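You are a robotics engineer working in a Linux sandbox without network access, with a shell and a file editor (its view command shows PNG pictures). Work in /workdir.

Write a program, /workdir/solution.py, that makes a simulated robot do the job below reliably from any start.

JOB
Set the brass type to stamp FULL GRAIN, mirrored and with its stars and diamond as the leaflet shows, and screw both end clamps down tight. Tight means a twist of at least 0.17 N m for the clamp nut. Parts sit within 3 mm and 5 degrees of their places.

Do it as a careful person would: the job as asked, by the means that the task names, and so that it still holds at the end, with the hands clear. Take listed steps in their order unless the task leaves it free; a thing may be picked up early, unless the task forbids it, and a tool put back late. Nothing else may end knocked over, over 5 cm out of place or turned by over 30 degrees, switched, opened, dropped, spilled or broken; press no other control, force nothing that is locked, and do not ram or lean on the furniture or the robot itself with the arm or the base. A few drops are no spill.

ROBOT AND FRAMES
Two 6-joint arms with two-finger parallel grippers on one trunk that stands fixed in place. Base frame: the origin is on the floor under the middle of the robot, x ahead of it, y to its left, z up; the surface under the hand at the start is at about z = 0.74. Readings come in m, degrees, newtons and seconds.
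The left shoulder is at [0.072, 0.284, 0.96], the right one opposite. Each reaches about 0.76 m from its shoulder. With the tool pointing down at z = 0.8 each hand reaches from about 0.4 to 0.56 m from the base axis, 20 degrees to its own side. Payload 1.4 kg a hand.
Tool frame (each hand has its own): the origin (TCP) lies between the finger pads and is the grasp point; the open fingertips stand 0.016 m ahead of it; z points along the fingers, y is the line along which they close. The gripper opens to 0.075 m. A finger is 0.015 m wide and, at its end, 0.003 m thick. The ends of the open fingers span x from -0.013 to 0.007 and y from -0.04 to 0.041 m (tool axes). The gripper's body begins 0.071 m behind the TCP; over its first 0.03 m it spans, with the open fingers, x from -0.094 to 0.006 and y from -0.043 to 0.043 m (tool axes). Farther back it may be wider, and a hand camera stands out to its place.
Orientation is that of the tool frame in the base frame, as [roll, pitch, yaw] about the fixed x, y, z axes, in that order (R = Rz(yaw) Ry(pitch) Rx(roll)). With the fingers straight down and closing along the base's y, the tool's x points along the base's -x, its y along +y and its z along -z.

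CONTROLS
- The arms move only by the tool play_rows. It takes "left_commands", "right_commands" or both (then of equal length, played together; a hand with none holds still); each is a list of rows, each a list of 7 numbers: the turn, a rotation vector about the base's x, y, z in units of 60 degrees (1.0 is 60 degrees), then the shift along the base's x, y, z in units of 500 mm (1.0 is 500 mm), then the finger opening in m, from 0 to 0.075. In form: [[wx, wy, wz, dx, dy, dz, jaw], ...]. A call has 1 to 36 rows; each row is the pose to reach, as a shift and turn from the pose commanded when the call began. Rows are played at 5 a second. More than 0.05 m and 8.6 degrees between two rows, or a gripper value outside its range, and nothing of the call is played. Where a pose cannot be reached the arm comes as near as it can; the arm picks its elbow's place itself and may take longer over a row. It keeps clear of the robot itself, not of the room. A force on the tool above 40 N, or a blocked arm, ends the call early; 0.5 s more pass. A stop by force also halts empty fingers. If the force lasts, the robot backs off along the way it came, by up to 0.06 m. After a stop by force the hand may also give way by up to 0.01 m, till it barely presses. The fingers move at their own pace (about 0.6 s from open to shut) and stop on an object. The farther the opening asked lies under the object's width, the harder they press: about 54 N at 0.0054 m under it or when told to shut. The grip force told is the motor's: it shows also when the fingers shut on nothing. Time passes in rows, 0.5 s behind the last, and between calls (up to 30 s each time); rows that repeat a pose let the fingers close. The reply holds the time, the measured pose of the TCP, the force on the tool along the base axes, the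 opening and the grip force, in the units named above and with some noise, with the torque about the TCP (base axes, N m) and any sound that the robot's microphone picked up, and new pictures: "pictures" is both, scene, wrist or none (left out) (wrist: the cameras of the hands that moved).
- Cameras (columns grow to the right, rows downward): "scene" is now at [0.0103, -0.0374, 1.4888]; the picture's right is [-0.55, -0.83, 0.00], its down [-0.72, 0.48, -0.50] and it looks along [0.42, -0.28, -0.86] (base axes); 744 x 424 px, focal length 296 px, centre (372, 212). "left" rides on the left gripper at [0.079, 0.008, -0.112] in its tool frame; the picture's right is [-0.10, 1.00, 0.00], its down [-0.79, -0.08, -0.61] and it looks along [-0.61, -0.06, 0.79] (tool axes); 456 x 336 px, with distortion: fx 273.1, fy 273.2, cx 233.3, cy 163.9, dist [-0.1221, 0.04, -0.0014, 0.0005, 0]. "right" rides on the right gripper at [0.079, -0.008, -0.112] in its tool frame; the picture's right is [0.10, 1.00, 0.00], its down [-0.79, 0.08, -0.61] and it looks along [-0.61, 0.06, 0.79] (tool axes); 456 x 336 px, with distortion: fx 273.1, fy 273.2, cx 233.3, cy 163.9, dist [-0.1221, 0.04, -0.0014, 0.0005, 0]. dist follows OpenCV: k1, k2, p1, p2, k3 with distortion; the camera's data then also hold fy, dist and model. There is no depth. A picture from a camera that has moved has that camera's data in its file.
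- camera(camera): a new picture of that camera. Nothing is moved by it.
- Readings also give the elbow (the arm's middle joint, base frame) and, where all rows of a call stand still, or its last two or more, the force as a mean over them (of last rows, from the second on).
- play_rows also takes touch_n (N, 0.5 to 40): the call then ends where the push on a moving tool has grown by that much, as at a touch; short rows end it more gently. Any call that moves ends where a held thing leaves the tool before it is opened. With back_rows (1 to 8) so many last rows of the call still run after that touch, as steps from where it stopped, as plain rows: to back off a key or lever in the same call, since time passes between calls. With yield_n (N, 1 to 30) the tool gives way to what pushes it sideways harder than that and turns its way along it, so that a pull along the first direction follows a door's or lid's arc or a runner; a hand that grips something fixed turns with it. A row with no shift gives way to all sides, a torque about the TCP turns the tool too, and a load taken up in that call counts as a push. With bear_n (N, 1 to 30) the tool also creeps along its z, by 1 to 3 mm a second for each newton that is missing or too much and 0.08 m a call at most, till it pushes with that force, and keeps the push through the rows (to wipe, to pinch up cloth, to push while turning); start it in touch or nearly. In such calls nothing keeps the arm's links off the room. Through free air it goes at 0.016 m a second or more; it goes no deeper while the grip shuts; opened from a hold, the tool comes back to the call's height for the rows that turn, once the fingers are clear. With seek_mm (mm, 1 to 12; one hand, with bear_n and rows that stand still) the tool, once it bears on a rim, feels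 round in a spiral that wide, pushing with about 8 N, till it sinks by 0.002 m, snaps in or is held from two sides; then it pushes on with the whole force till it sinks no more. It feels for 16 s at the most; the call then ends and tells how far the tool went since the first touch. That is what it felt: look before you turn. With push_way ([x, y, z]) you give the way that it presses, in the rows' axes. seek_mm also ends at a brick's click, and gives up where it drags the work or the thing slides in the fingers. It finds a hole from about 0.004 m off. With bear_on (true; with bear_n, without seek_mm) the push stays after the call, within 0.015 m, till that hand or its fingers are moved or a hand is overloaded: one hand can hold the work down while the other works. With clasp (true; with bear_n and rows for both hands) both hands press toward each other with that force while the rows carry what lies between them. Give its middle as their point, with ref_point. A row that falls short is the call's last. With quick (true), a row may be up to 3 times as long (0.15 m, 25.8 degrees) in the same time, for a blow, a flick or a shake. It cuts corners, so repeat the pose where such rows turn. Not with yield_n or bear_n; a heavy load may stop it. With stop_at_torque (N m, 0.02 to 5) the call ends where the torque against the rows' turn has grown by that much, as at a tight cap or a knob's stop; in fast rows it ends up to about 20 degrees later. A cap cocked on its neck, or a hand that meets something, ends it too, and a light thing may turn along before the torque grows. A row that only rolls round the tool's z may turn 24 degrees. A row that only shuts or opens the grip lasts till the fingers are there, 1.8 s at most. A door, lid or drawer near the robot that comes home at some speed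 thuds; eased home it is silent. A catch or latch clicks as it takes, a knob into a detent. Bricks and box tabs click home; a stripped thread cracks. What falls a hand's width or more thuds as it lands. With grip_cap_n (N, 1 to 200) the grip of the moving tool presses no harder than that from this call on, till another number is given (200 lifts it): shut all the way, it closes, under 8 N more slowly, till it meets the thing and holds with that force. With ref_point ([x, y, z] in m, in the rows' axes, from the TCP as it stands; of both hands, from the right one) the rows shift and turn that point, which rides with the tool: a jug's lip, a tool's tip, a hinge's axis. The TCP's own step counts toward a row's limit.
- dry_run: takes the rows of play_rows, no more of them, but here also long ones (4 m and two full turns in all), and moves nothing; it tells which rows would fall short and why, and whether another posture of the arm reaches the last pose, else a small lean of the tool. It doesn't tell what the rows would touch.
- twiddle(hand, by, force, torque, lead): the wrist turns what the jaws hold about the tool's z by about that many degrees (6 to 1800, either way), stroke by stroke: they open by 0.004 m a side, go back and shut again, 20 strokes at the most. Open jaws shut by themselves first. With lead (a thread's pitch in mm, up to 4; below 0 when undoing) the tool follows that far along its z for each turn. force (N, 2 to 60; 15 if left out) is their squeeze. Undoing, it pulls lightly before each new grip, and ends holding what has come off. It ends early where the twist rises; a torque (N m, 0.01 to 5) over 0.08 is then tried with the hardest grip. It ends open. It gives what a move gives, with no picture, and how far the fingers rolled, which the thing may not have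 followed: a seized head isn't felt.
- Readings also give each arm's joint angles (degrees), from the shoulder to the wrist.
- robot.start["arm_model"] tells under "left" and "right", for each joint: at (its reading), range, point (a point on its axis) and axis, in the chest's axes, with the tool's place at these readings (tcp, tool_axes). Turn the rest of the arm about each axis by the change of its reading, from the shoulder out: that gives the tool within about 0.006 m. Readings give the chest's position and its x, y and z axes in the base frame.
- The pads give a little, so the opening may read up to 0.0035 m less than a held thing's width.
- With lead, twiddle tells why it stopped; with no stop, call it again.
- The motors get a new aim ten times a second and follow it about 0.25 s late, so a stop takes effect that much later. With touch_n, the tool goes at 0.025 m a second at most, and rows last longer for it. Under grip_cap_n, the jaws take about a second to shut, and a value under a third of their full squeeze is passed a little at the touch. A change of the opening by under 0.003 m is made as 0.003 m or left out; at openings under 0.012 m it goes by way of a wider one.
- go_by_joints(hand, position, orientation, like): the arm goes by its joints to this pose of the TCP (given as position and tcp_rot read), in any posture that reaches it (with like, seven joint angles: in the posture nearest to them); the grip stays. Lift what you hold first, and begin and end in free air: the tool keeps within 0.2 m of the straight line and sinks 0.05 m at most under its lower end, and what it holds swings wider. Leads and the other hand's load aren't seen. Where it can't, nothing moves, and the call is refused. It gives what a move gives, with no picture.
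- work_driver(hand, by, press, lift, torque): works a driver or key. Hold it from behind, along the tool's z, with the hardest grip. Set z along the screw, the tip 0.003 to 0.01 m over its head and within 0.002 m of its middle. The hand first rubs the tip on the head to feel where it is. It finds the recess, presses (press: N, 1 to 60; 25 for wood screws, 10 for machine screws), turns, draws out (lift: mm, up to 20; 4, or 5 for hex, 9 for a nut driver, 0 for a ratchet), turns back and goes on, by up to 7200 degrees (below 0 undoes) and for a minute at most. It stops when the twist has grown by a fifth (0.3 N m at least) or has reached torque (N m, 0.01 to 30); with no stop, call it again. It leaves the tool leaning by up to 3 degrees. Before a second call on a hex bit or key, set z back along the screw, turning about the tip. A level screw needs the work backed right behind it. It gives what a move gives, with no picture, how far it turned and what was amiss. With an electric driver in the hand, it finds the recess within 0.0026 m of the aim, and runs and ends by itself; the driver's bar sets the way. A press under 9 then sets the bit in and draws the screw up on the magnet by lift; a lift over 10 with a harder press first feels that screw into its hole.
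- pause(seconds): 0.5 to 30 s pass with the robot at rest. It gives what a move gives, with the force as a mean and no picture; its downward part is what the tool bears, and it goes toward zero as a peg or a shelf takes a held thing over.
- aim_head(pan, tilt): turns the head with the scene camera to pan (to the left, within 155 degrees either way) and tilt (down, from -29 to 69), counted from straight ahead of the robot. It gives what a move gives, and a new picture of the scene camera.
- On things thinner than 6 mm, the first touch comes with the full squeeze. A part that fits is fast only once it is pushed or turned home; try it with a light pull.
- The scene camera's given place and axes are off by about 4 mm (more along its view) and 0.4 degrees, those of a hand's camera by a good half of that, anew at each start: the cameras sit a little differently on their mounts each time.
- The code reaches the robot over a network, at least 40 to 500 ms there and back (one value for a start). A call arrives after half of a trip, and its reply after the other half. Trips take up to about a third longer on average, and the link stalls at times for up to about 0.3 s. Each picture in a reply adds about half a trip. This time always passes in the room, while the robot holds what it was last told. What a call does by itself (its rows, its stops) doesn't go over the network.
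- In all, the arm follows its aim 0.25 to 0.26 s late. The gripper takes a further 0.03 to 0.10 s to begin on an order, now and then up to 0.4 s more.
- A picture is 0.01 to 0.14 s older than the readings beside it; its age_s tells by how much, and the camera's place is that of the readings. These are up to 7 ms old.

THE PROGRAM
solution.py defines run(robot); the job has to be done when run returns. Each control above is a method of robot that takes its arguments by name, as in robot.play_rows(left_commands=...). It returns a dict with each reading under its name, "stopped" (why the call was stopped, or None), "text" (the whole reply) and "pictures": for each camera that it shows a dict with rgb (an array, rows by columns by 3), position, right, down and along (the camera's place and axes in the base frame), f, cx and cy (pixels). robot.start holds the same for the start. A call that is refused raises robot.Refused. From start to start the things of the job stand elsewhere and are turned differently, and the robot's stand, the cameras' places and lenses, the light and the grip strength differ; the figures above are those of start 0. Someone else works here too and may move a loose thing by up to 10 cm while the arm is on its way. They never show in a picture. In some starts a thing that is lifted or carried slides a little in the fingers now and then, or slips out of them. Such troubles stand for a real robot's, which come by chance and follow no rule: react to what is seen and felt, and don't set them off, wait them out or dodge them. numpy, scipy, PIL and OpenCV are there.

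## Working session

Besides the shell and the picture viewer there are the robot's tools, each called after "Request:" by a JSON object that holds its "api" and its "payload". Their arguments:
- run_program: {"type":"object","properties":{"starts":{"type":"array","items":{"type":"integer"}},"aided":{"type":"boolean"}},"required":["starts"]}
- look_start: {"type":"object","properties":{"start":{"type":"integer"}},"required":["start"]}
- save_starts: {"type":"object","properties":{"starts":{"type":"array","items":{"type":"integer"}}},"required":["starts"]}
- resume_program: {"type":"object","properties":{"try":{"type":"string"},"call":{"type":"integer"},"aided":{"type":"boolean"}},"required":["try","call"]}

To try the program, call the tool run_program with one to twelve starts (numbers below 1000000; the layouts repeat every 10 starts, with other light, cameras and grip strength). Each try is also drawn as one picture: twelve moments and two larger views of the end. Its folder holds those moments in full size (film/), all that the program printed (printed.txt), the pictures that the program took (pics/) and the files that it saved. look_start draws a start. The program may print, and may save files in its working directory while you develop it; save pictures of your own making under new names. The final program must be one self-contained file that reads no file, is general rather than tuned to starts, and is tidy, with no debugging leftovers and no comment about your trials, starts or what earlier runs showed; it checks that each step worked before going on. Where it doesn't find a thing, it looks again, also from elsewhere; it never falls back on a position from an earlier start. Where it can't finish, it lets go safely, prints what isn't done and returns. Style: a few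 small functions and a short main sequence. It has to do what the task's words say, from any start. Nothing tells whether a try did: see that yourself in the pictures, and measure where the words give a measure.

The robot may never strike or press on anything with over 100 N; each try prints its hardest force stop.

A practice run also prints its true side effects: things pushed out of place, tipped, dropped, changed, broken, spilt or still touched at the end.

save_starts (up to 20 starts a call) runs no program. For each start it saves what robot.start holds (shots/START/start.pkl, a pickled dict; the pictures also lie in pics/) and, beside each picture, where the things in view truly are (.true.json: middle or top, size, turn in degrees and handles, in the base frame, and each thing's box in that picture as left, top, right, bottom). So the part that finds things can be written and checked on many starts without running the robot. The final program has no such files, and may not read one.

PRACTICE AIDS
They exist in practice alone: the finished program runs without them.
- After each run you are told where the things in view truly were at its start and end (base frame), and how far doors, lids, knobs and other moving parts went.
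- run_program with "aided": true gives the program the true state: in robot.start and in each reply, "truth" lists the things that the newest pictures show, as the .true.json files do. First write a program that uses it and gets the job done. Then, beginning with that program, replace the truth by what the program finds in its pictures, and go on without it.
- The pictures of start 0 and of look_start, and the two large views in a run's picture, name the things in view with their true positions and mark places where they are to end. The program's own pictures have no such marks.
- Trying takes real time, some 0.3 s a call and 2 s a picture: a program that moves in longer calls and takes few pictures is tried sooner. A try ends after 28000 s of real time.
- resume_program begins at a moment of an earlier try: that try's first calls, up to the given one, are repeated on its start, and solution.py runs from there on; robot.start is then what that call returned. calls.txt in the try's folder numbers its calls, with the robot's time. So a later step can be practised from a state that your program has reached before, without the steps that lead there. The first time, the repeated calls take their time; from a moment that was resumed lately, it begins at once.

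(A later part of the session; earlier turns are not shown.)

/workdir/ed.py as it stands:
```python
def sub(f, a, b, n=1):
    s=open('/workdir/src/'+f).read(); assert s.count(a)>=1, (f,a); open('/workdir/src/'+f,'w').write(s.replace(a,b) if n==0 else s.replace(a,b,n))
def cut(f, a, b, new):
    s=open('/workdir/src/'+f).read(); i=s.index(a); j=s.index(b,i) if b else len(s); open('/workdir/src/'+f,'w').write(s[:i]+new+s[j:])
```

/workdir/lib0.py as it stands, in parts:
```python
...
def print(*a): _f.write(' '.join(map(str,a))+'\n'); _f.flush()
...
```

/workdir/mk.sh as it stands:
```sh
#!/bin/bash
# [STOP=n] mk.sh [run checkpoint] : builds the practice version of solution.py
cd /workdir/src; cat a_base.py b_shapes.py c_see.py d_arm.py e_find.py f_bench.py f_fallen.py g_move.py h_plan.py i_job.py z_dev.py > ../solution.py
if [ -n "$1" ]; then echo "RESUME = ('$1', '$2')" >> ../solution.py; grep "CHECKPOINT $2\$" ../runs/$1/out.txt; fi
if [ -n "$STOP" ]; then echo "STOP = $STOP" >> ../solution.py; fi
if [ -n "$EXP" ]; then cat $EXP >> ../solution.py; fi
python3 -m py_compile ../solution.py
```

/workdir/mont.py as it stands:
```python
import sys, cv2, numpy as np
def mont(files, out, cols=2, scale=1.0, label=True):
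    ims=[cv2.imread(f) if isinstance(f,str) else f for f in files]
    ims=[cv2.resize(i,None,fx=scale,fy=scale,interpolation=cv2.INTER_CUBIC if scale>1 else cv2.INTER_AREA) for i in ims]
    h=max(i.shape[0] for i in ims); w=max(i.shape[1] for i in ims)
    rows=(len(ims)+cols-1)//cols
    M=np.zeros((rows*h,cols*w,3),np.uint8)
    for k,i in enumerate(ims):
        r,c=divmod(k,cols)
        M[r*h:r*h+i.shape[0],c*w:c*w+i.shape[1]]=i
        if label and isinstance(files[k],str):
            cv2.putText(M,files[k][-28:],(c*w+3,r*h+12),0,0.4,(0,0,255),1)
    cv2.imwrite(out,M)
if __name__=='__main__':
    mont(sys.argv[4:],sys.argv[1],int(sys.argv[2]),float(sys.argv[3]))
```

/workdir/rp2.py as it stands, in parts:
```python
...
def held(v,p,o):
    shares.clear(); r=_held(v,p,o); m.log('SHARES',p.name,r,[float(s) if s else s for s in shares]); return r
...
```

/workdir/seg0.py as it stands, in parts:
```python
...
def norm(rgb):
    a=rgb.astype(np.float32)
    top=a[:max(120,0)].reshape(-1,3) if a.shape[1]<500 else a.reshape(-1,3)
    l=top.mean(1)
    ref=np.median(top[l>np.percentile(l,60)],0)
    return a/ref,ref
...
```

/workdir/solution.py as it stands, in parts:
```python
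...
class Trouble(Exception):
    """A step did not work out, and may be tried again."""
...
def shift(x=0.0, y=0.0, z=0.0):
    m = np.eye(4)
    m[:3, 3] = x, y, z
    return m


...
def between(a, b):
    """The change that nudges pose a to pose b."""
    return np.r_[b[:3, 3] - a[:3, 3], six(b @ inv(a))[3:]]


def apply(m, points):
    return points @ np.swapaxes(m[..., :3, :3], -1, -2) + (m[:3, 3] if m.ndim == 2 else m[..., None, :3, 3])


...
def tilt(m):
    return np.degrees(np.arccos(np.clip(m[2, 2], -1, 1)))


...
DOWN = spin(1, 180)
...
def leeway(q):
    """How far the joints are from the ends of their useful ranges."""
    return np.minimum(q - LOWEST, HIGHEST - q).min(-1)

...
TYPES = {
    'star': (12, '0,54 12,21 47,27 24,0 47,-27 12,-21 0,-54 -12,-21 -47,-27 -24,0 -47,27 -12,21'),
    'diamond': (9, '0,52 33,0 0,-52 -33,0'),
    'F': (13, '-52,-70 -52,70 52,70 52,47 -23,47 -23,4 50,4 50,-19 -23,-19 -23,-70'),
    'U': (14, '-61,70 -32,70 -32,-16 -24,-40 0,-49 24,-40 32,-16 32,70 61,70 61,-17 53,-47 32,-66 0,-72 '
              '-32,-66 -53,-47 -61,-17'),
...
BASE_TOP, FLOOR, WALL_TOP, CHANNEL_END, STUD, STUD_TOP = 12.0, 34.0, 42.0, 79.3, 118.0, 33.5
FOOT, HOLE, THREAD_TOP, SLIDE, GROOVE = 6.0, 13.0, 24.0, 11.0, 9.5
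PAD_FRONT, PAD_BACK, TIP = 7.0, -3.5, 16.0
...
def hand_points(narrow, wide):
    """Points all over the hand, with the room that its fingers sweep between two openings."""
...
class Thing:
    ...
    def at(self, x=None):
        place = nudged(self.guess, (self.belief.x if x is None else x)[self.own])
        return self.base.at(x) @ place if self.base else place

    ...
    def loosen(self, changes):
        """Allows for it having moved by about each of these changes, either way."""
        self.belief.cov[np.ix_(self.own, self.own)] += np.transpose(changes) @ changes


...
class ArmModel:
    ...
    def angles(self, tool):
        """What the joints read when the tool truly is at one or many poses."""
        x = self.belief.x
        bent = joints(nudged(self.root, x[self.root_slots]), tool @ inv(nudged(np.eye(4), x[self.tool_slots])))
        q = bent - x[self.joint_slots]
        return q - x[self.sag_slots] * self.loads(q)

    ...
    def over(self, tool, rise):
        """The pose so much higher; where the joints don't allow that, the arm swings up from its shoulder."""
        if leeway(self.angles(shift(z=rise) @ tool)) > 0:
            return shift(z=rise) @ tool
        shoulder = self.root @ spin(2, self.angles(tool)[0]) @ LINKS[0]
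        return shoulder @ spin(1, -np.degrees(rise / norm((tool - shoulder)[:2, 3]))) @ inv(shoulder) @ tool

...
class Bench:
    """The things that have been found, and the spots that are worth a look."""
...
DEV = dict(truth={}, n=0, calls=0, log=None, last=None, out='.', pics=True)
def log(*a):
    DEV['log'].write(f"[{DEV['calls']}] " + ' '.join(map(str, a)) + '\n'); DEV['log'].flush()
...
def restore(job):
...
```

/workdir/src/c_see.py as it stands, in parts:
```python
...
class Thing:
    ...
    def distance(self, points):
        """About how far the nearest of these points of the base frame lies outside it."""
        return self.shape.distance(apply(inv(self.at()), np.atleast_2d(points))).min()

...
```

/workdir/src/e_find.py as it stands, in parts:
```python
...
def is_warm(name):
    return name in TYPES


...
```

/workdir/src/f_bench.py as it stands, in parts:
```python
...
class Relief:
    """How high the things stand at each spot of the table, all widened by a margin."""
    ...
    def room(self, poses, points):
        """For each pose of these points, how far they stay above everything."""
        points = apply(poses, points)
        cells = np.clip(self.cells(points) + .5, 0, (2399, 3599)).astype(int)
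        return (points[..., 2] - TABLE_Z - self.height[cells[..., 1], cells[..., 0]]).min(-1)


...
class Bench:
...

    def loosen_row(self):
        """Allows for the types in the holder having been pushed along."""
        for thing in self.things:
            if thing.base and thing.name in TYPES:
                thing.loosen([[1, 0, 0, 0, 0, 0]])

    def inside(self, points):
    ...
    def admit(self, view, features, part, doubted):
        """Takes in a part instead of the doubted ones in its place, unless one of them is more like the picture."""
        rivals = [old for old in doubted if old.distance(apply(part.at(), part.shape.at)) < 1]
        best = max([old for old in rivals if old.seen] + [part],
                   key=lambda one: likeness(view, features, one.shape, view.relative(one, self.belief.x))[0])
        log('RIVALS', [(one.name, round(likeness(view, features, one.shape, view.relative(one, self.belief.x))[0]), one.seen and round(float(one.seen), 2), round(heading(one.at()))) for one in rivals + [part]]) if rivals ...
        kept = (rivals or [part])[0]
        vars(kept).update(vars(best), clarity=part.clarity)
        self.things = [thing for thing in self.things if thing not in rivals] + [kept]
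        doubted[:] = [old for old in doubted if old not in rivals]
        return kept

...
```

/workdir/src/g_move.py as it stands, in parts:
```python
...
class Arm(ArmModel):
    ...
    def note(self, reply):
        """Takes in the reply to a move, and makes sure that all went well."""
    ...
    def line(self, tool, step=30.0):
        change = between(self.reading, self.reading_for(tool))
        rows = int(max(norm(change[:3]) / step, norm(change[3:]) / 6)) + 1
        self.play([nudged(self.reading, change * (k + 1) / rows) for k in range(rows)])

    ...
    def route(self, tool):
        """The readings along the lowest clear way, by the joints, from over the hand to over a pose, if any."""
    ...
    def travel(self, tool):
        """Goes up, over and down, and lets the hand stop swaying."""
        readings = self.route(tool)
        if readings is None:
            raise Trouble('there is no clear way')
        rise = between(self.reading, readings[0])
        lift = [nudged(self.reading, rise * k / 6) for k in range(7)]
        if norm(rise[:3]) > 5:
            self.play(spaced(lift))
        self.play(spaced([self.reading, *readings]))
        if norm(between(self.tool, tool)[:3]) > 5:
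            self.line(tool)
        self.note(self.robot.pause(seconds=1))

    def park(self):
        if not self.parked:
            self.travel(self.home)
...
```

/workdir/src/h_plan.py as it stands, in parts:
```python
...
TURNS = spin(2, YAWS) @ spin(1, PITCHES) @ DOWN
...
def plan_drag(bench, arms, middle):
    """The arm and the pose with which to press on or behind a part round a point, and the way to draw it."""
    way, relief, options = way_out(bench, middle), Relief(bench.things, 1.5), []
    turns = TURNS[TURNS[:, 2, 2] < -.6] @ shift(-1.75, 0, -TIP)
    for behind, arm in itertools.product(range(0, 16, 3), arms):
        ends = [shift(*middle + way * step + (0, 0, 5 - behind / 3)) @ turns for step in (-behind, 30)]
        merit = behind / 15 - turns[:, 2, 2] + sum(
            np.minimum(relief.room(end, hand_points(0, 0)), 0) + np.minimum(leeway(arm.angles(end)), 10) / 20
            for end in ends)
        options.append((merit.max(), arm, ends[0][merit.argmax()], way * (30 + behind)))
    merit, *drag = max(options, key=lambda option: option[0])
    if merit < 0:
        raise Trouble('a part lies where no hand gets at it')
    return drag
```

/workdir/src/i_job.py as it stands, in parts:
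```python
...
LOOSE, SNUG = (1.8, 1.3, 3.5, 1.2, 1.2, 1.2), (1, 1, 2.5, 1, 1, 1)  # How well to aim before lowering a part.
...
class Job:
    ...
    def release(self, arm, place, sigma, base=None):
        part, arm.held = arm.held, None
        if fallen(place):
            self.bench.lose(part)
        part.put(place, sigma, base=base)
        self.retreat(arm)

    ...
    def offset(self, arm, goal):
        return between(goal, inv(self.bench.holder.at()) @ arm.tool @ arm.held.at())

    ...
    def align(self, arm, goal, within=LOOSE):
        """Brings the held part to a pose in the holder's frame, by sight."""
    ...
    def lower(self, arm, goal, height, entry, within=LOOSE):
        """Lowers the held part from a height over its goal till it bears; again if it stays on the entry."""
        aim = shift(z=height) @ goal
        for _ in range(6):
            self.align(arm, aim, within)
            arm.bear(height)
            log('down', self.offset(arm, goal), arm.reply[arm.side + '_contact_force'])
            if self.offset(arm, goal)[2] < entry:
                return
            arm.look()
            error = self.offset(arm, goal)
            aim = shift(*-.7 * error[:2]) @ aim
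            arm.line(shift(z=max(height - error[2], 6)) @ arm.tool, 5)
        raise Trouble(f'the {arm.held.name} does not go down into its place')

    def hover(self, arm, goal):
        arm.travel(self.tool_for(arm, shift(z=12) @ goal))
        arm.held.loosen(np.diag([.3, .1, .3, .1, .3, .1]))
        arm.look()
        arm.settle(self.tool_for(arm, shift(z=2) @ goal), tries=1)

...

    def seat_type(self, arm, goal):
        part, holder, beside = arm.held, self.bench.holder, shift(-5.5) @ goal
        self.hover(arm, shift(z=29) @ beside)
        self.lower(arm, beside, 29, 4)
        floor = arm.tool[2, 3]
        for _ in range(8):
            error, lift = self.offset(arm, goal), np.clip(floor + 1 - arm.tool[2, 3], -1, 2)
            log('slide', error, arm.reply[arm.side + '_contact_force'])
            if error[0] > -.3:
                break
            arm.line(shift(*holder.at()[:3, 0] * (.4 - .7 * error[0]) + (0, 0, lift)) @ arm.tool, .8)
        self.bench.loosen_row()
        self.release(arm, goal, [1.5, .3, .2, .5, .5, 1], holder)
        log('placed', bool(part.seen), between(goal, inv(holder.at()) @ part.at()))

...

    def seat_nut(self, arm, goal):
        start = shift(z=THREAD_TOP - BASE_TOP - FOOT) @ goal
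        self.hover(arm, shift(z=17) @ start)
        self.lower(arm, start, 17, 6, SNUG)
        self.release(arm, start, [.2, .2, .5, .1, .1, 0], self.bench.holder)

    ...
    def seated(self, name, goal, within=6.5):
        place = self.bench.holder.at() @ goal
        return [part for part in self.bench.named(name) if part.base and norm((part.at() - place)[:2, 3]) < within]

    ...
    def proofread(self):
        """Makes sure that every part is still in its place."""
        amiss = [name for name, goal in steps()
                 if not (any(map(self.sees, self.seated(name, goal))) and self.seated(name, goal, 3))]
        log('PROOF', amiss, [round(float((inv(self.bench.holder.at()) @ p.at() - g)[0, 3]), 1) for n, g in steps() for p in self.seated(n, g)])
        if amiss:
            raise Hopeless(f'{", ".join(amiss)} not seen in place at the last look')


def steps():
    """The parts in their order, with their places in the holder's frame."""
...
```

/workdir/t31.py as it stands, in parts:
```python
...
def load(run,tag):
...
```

View /workdir/v/a.png

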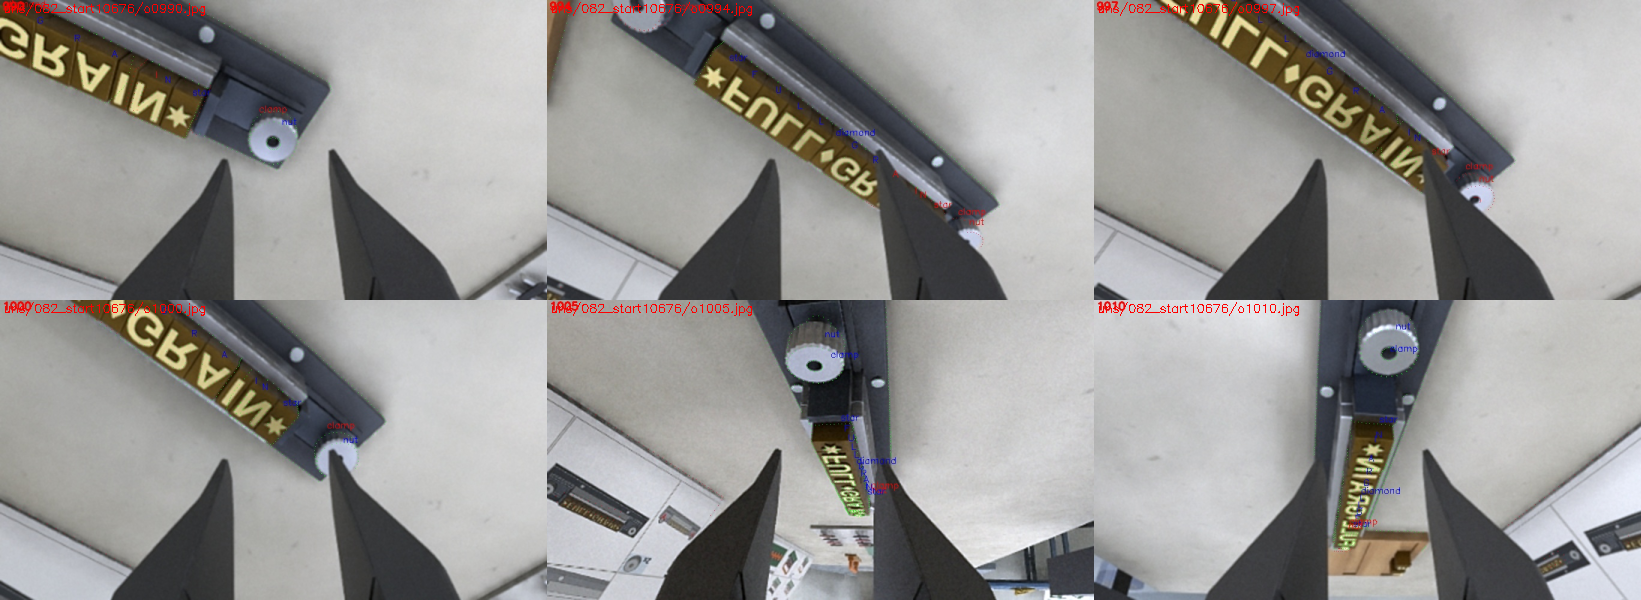

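```bash
cd /workdir && python3 - <<'P'
from ed import *
s=open('src/i_job.py').read()
a=s.index('    def seat_type(self'); b=s.index('    def seat_nut(self')
s=s[:a]+'''    def slide(self, arm, goal, way):
        """Pushes the held part along the holder, one way or the other, till it is at its goal."""
        level, along = arm.tool[2, 3] + 1, way * self.bench.holder.at()[:3, 0]
        for _ in range(8):
            left, lift = -way * self.offset(arm, goal)[0], np.clip(level - arm.tool[2, 3], -1, 2)
            log('slide', self.offset(arm, goal), arm.reply[arm.side + '_contact_force'])
            if left < .3:
                break
            arm.line(shift(*along * (.4 + .7 * left) + (0, 0, lift)) @ arm.tool, .8)
        self.bench.loosen_row()

    def seat_type(self, arm, goal):
        part, holder, beside = arm.held, self.bench.holder, shift(-5.5) @ goal
        self.hover(arm, shift(z=29) @ beside)
        self.lower(arm, beside, 29, 4)
        self.slide(arm, goal, 1)
        self.release(arm, goal, [1.5, .3, .2, .5, .5, 1], holder)
        log('placed', bool(part.seen), between(goal, inv(holder.at()) @ part.at()))

    def seat_clamp(self, arm, goal):
        """Centres the row with the clamp if need be, lowers that over its stud and lets it slide home."""
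        part, holder, outward = arm.held, self.bench.holder, goal[0, 0]
        over_stud, over_walls = (top + 4 - goal[2, 3] for top in (STUD_TOP, WALL_TOP))
        self.hover(arm, goal @ shift(7, 0, over_walls))
        log('ROW', np.array(self.bench.row_offsets()))
        if max(outward * self.bench.row_offsets()) > 1.5:
            self.align(arm, goal @ shift(7, 0, over_walls))
            self.slide(arm, goal @ shift(-2), -outward)
        self.align(arm, goal @ shift(7, 0, over_stud))
        self.lower(arm, goal, over_stud, 4, SNUG)
        self.bench.loosen_row()
        self.release(arm, shift(z=-SLIDE) @ goal, [.3, .3, 1, 3, 1, 1], holder)
        log('placed', bool(part.seen), between(shift(z=-SLIDE) @ goal, inv(holder.at()) @ part.at()))

'''+s[b:]
open('src/i_job.py','w').write(s)
sub('i_job.py','''            aim = shift(*-.7 * error[:2]) @ aim
''','''            aim = shift(*-.7 * error[:2]) @ aim
            if arm.held.name == 'clamp' and error[2] > height - 2:
                aim = aim @ shift(1)  # It has caught on the end of the walls.
''')
sub('i_job.py','''        amiss = [name for name, goal in steps()
                 if not (any(map(self.sees, self.seated(name, goal))) and self.seated(name, goal, 3))]
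''','''        unseen = [name for name, goal in steps() if not any(map(self.sees, self.seated(name, goal)))]
        amiss = unseen or [name for name, goal in steps() if not self.seated(name, goal, 3)]
''')
sub('f_bench.py','''    def loosen_row(self):
        """Allows for the types in the holder having been pushed along."""
        for thing in self.things:
            if thing.base and thing.name in TYPES:
                thing.loosen([[1, 0, 0, 0, 0, 0]])
''','''    def row(self):
        return [thing for thing in self.things if thing.base and thing.name in TYPES]

    def row_offsets(self):
        """How far along the holder its types stand from their places."""
        return self.belief.x[[thing.own[0] for thing in self.row()]]

    def loosen_row(self):
        """Allows for the types in the holder having been pushed along."""
        for thing in self.row():
            thing.loosen([[1, 0, 0, 0, 0, 0]])
''')
sub('h_plan.py','''        merit = behind / 15 - turns[:, 2, 2] + sum(
            np.minimum(relief.room(end, hand_points(0, 0)), 0) + np.minimum(leeway(arm.angles(end)), 10) / 20
            for end in ends)
''','''        least = np.minimum(*(leeway(arm.angles(end)) for end in ends))
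        merit = behind / 15 - turns[:, 2, 2] + np.where(least > -10, np.minimum(least, 10) / 10, -99)
        merit += sum(np.minimum(relief.room(end, hand_points(0, 0)), 0) for end in ends)
''')
sub('g_move.py','''        readings = self.route(tool)
        if readings is None:
            raise Trouble('there is no clear way')''','''        readings = self.route(tool)
        if readings is None or leeway(self.angles(tool)) < -16:
            raise Trouble('the hand has no way to where it is needed')''')
P
./mk.sh; grep -n "travel(" src/[a-i]_*.py | cut -c1-140; cat > t71.py <<'P'
import sys,types,pickle,numpy as np
m=types.ModuleType('S'); sys.modules['S']=m; exec(compile(open('/workdir/solution.py').read(),'s.py','exec'),m.__dict__)
from S import *
c=pickle.load(open('runs/082_start10343/calls.pkl','rb'))
class R: start=c[502][2]
m.DEV['log']=open('/dev/null','w'); m.RESUME=('082_start10343','t502'); m._attempt=lambda *a:0
job=Job(R); m.restore(job); bench=job.bench
for x in 745,735,725,715,705,690,660:
    try:
        arm,tool,way=plan_drag(bench,job.arms,np.array([x,-38,747.])); print(x,arm.side,apply(tool,np.array([0,0,TIP])).round(),round(tilt(tool@DOWN)),leeway(arm.angles(tool)).round(1),leeway(arm.angles(arm.over(tool,45))).round(1),leeway(arm.angles(shift(z=20)@tool)).round(1))
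    except Trouble as e: print(x,e)
P
python3 t71.py
```

```text
src/g_move.py:101:    def travel(self, tool):
src/g_move.py:117:            self.travel(self.home)
src/i_job.py:39:            self.use(arm).travel(tool)
src/i_job.py:56:                self.use(arm).travel(tool)
src/i_job.py:100:        self.use(arm).travel(arm.over(tool, 45))
src/i_job.py:162:        arm.travel(arm.over(expected @ grasp.hold, 50))
src/i_job.py:205:        arm.travel(shift(z=30) @ place @ inv(part.at()))
src/i_job.py:249:        arm.travel(self.tool_for(arm, shift(z=12) @ goal))
src/i_job.py:312:        self.use(arm).travel(arm.over(nut.at() @ sweep[0], 30))
745 a part lies where no hand gets at it
735 a part lies where no hand gets at it
725 a part lies where no hand gets at it
715 a part lies where no hand gets at it
705 a part lies where no hand gets at it
690 a part lies where no hand gets at it
660 right [661. -37. 753.] 40 8.9 5.3 7.8
```

```bash
cd /workdir && cat >> t71.py <<'P'
relief=Relief(bench.things,1.5); arm=job.arms[0]
for x in 680,690,700,710,720,730:
    for lo in -.6,-.47:
        turns=TURNS[TURNS[:,2,2]<lo]@shift(-1.75,0,-TIP)
        ends=shift(x,-38,752)@turns
        q=arm.angles(ends); lw=leeway(q); room=relief.room(ends,hand_points(0,0))
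        sc=np.where(room>0,lw,-99); k=sc.argmax()
        print(x,lo,round(sc[k],1),q[k].round(),round(tilt(ends[k]@DOWN)),round(room[k],1))
P
python3 t71.py | tail -12
```

```text
680 -0.6 -18.4 [ 31.  92.  14. 102. -23. -39.] 36 8.9
680 -0.47 -18.4 [ 31.  92.  14. 102. -23. -39.] 36 8.9
690 -0.6 10.9 [24. 76. 43. 13. -5.  5.] 48 4.3
690 -0.47 10.9 [24. 76. 43. 13. -5.  5.] 48 4.3
700 -0.6 1.4 [23. 81. 33. 17. -5.  4.] 48 5.4
700 -0.47 1.4 [23. 81. 33. 17. -5.  4.] 48 5.4
710 -0.6 -18.4 [ 32.  92.  14.  98. -32. -51.] 40 2.3
710 -0.47 -18.4 [ 32.  92.  14.  98. -32. -51.] 40 2.3
720 -0.6 -18.4 [ 28.  88.  14. 102. -36. 125.] 44 8.4
720 -0.47 -18.4 [ 28.  88.  14. 102. -36. 125.] 44 8.4
730 -0.6 -18.4 [ 28.  88.  14. 102. -36. 125.] 44 8.4
730 -0.47 -18.4 [ 28.  88.  14. 102. -36. 125.] 44 8.4
```

```bash
cd /workdir && python3 - <<'P'
from ed import *
sub('g_move.py','''        if readings is None or leeway(self.angles(tool)) < -16:
            raise Trouble('the hand has no way to where it is needed')''','''        if readings is None:
            raise Trouble('there is no clear way')''')
P
python3 - <<'P'
import pickle,glob,numpy as np,os
# how far short of its commanded end did any plain move stop, over the last batches?
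from scipy.spatial.transform import Rotation
for f in sorted(glob.glob('/workdir/runs/08[12]_*/calls.pkl')):
    c=pickle.load(open(f,'rb')); last=c[0][2]; worst=[]; fmax=0
    for i,(n,k,r) in enumerate(c[1:],1):
        if n=='play_rows':
            s='left' if 'left_commands' in k else 'right'
            want=np.array(last[s+'_position'])*1000+np.array(k[s+'_commands'][-1][3:6])*500
            d=np.linalg.norm(want-np.array(r[s+'_position'])*1000)
            if 'bear_n' not in k and not r['stopped']: worst.append((round(d),i))
            fmax=max(fmax,np.linalg.norm(r[s+'_contact_force']))
        if 'left_position' in r: last=r
    print(f.split('/')[-2],sorted(worst)[-3:],round(fmax),flush=True)
P
```

```text
081_start9010 [(6, 878), (6, 1046), (7, 361)] 13
081_start9121 [(8, 250), (8, 318), (8, 1010)] 9
081_start9232 [(6, 618), (7, 189), (17, 526)] 17
081_start9343 [(7, 520), (8, 886), (8, 966)] 9
081_start9454 [(6, 382), (6, 772), (7, 358)] 14
081_start9565 [(6, 353), (7, 349), (7, 362)] 8
081_start9676 [(7, 472), (8, 77), (9, 486)] 9
081_start9787 [(6, 612), (6, 913), (7, 232)] 8
081_start9898 [(7, 549), (7, 563), (7, 747)] 9
081_start9909 [(6, 442), (6, 463), (6, 829)] 7
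082_start10010 [(6, 74), (6, 365), (6, 610)] 8
082_start10121 [(7, 632), (8, 97), (10, 320)] 10
082_start10232 [(8, 526), (8, 779), (9, 318)] 8
082_start10343 [(225, 611), (226, 525), (228, 645)] 40
082_start10454 [(5, 726), (5, 753), (5, 813)] 11
082_start10565 [(5, 646), (6, 341), (6, 897)] 9
082_start10676 [(8, 602), (9, 444), (9, 488)] 8
082_start10787 [(6, 697), (6, 897), (8, 131)] 9
082_start10898 [(7, 418), (8, 279), (8, 557)] 9
082_start10909 [(6, 394), (6, 428), (6, 756)] 8
```

```bash
cd /workdir && python3 - <<'P'
from ed import *
sub('g_move.py','''        self.note(self.robot.pause(seconds=1))
''','''        self.note(self.robot.pause(seconds=1))
        if norm(between(self.tool, tool)[:3]) > 35:
            raise Trouble('the hand does not reach that far')
''')
sub('i_job.py','goal @ shift(-2), -outward','goal @ shift(-1.5), -outward')
P
grep -H "TROUBLE" runs/082_*/out.txt | grep -v 10343 | cut -c10-110; for s in $(grep -l "G is not where" runs/082_*/out.txt); do echo $s; grep -B7 -A6 "G is not where" $s | cut -c1-150; done
```

```text
start10010/out.txt:[700] TROUBLE Trouble('the clamp does not go down into its place')
start10121/out.txt:[962] TROUBLE Trouble('stopped in row 9 (left hand): the held thing left the tool;
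start10121/out.txt:[985] TROUBLE Trouble('stopped in row 9 (left hand): the held thing left the tool;
start10232/out.txt:[497] TROUBLE Trouble('the N has slid in the fingers')
start10232/out.txt:[557] TROUBLE Trouble('the part slipped out of the fingers')
start10454/out.txt:[169] TROUBLE Trouble('the part slipped out of the fingers')
start10787/out.txt:[89] TROUBLE Trouble('the part slipped out of the fingers')
start10787/out.txt:[316] TROUBLE Trouble('the part slipped out of the fingers')
start10787/out.txt:[337] TROUBLE Trouble('the G is not where it was')
start10898/out.txt:[651] TROUBLE Trouble('the clamp does not go down into its place')
runs/082_start10343/out.txt
[292] slide [-2.52  1.49 -0.29  0.42  1.53  0.19] [5.0, 4.4, 1.6]
[293] slide [-0.19  1.4  -0.56  0.42  1.63  0.19] [3.7, 3.8, 2.2]
[296] look right 0.6s holder
[296] placed True [-1.48  0.39  0.   -0.18 -0.36  0.47]
[296] CHECKPOINT 6
[296] PLAN G left merit 0.66 width 20 tilt 36 36 [-7.93  0.   28.37] final
[301] look left 0.5s holder -G
[301] TROUBLE Trouble('the G is not where it was')
[301] CHECKPOINT t301
[304] look left 0.4s holder
[307] look left 0.6s +G
[307] PLAN G left merit 0.47 width 20 tilt 4 4 [-3.22  0.   27.97] final
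[310] look left 0.3s 
[312] look left 0.3s 
runs/082_start10787/out.txt
[334] RIVALS [('A', 747, 0.73, 68), ('A', 747, 1.0, 69)]
[334] look right 2.1s holder
[334] VOTES [ 503.47 -156.7   756.  ] 3.9748075 5
[334] FALLEN G 0.72689736 [ 499.83 -159.4   761.3 ] [ 0.  0. -1.] -32.09880798259192
[334] PLAN G right merit 0.28 width 20 tilt 24 24 [ -2.86   0.   -10.52] [  24.97 -100.01   21.11 -166.44  -68.52   -0.13]
[337] RIVALS [('A', 1007, 0.96, 68), ('G', 588, 0.63, -33), ('A', 1006, 1.0, 68)]
[337] look right 2.1s holder -G
[337] TROUBLE Trouble('the G is not where it was')
[337] CHECKPOINT t337
[340] look right 0.5s holder
[343] RIVALS [('A', 570, 0.9, 68), ('A', 561, 1.0, 68)]
[343] look right 1.5s holder
[346] RIVALS [('A', 680, 0.84, 68), ('A', 682, 1.0, 68)]
[346] look right 1.9s holder
```

```bash
cd /workdir && python3 - <<'P'
from ed import *
sub('f_bench.py','''        rivals = [old for old in doubted if old.distance(apply(part.at(), part.shape.at)) < 1]
''','''        points = apply(part.at(), part.shape.middle if is_warm(part.name) else part.shape.at)
        rivals = [old for old in doubted if is_warm(old.name) == is_warm(part.name) and old.distance(points) < 1]
''')
P
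python3 mont.py v/a.png 3 0.6 runs/082_start10343/o0301.jpg runs/082_start10343/o0304.jpg runs/082_start10343/o0307.jpg runs/082_start10787/o0334.jpg runs/082_start10787/o0337.jpg runs/082_start10787/o0346.jpg; grep -h " -[a-zA-Z]\+\( \|$\)" runs/082_*/out.txt | grep look | cut -c1-100 | head -30; sed -n '/^\[346\]/,/^\[420\]/p' runs/082_start10787/out.txt | grep -v "look\|RIVALS" | cut -c1-130 | head
```

```text
[301] look left 0.5s holder -G
[337] look right 2.1s holder -G
[355] VOTES [ 502.98 -157.18  756.  ] 3.8899603 5
[355] FALLEN G 0.7220581 [ 505.35 -150.8   750.  ] [0. 1. 0.] -30.129711342342112
[355] DISLODGE right 0.6538901516501059 [ 7.78 -0.   11.1 ] 19.999999999999993 -7.016709298534876e-15
[363] grip error [ 0.16 -1.01  0.79  0.07 -0.19  0.06] opening 14.3 30 0
[363] holding [ -3.35  -0.    13.88 177.32  -0.   -30.96]
[365] in hand False [ -3.35  -0.    13.88 177.32  -0.   -30.96]
[372] set down [ -1.1   -0.56 -10.57  -0.23   0.01  -0.13]
[396] VOTES [377.47   1.88 750.  ] 4.924812 5
[396] FALLEN G 0.963561 [387.76  -4.29 750.  ] [0. 1. 0.] -120.13448201118031
[396] PLAN G right merit 0.74 width 15 tilt 50 28 [ 0.   10.09 21.11] [ 98.08 -76.1    2.01   7.22  12.44 119.27]
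```

View /workdir/v/a.png

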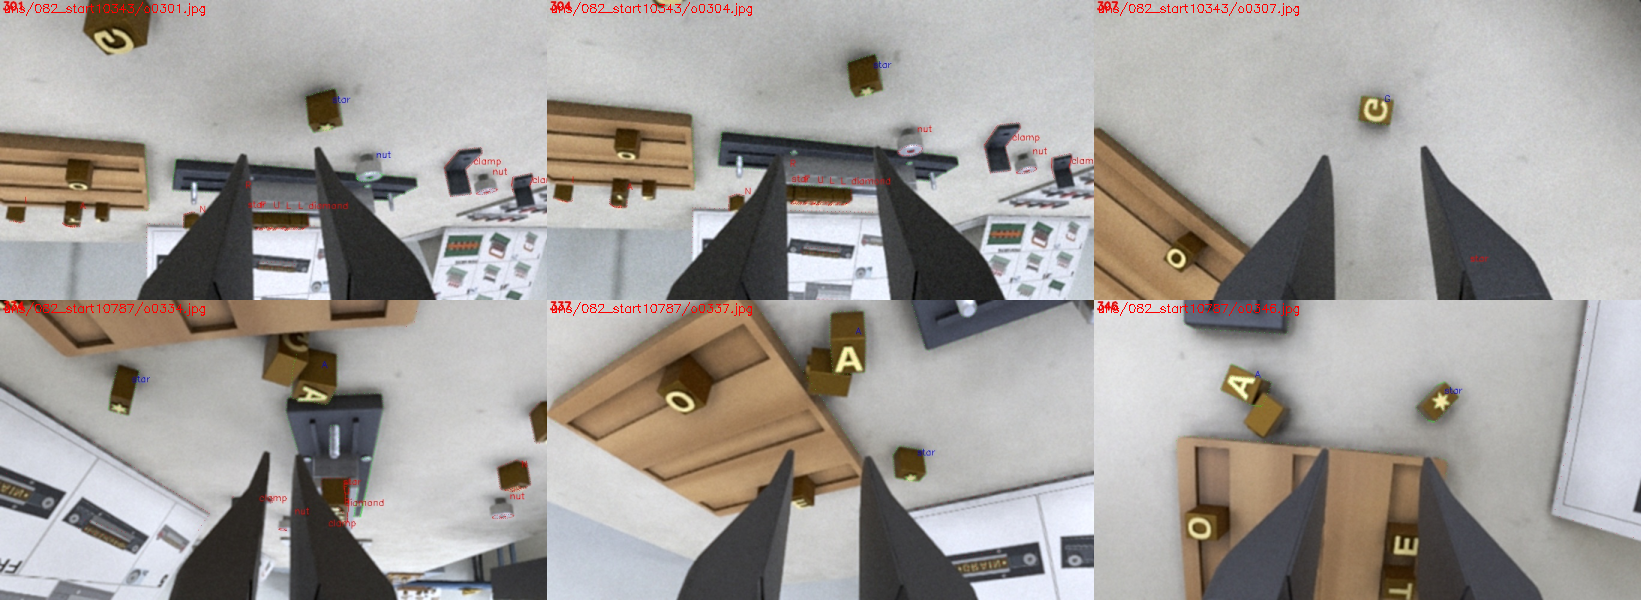

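```bash
cd /workdir && cat > src/x_push.py <<'P'
_offsets = Bench.row_offsets
Bench.row_offsets = lambda bench: np.r_[_offsets(bench), 9]
P
EXP=x_push.py ./mk.sh; tail -3 solution.py; awk 'length>120' src/[a-i]_*.py | grep -v "log(" ; rm -rf old/src_083; cp -r src old/src_083; cp solution.py old/sol083.py
```

```text
        if robot is not None: pickle.dump(rec.calls, open('calls.pkl', 'wb'))
_offsets = Bench.row_offsets
Bench.row_offsets = lambda bench: np.r_[_offsets(bench), 9]
```

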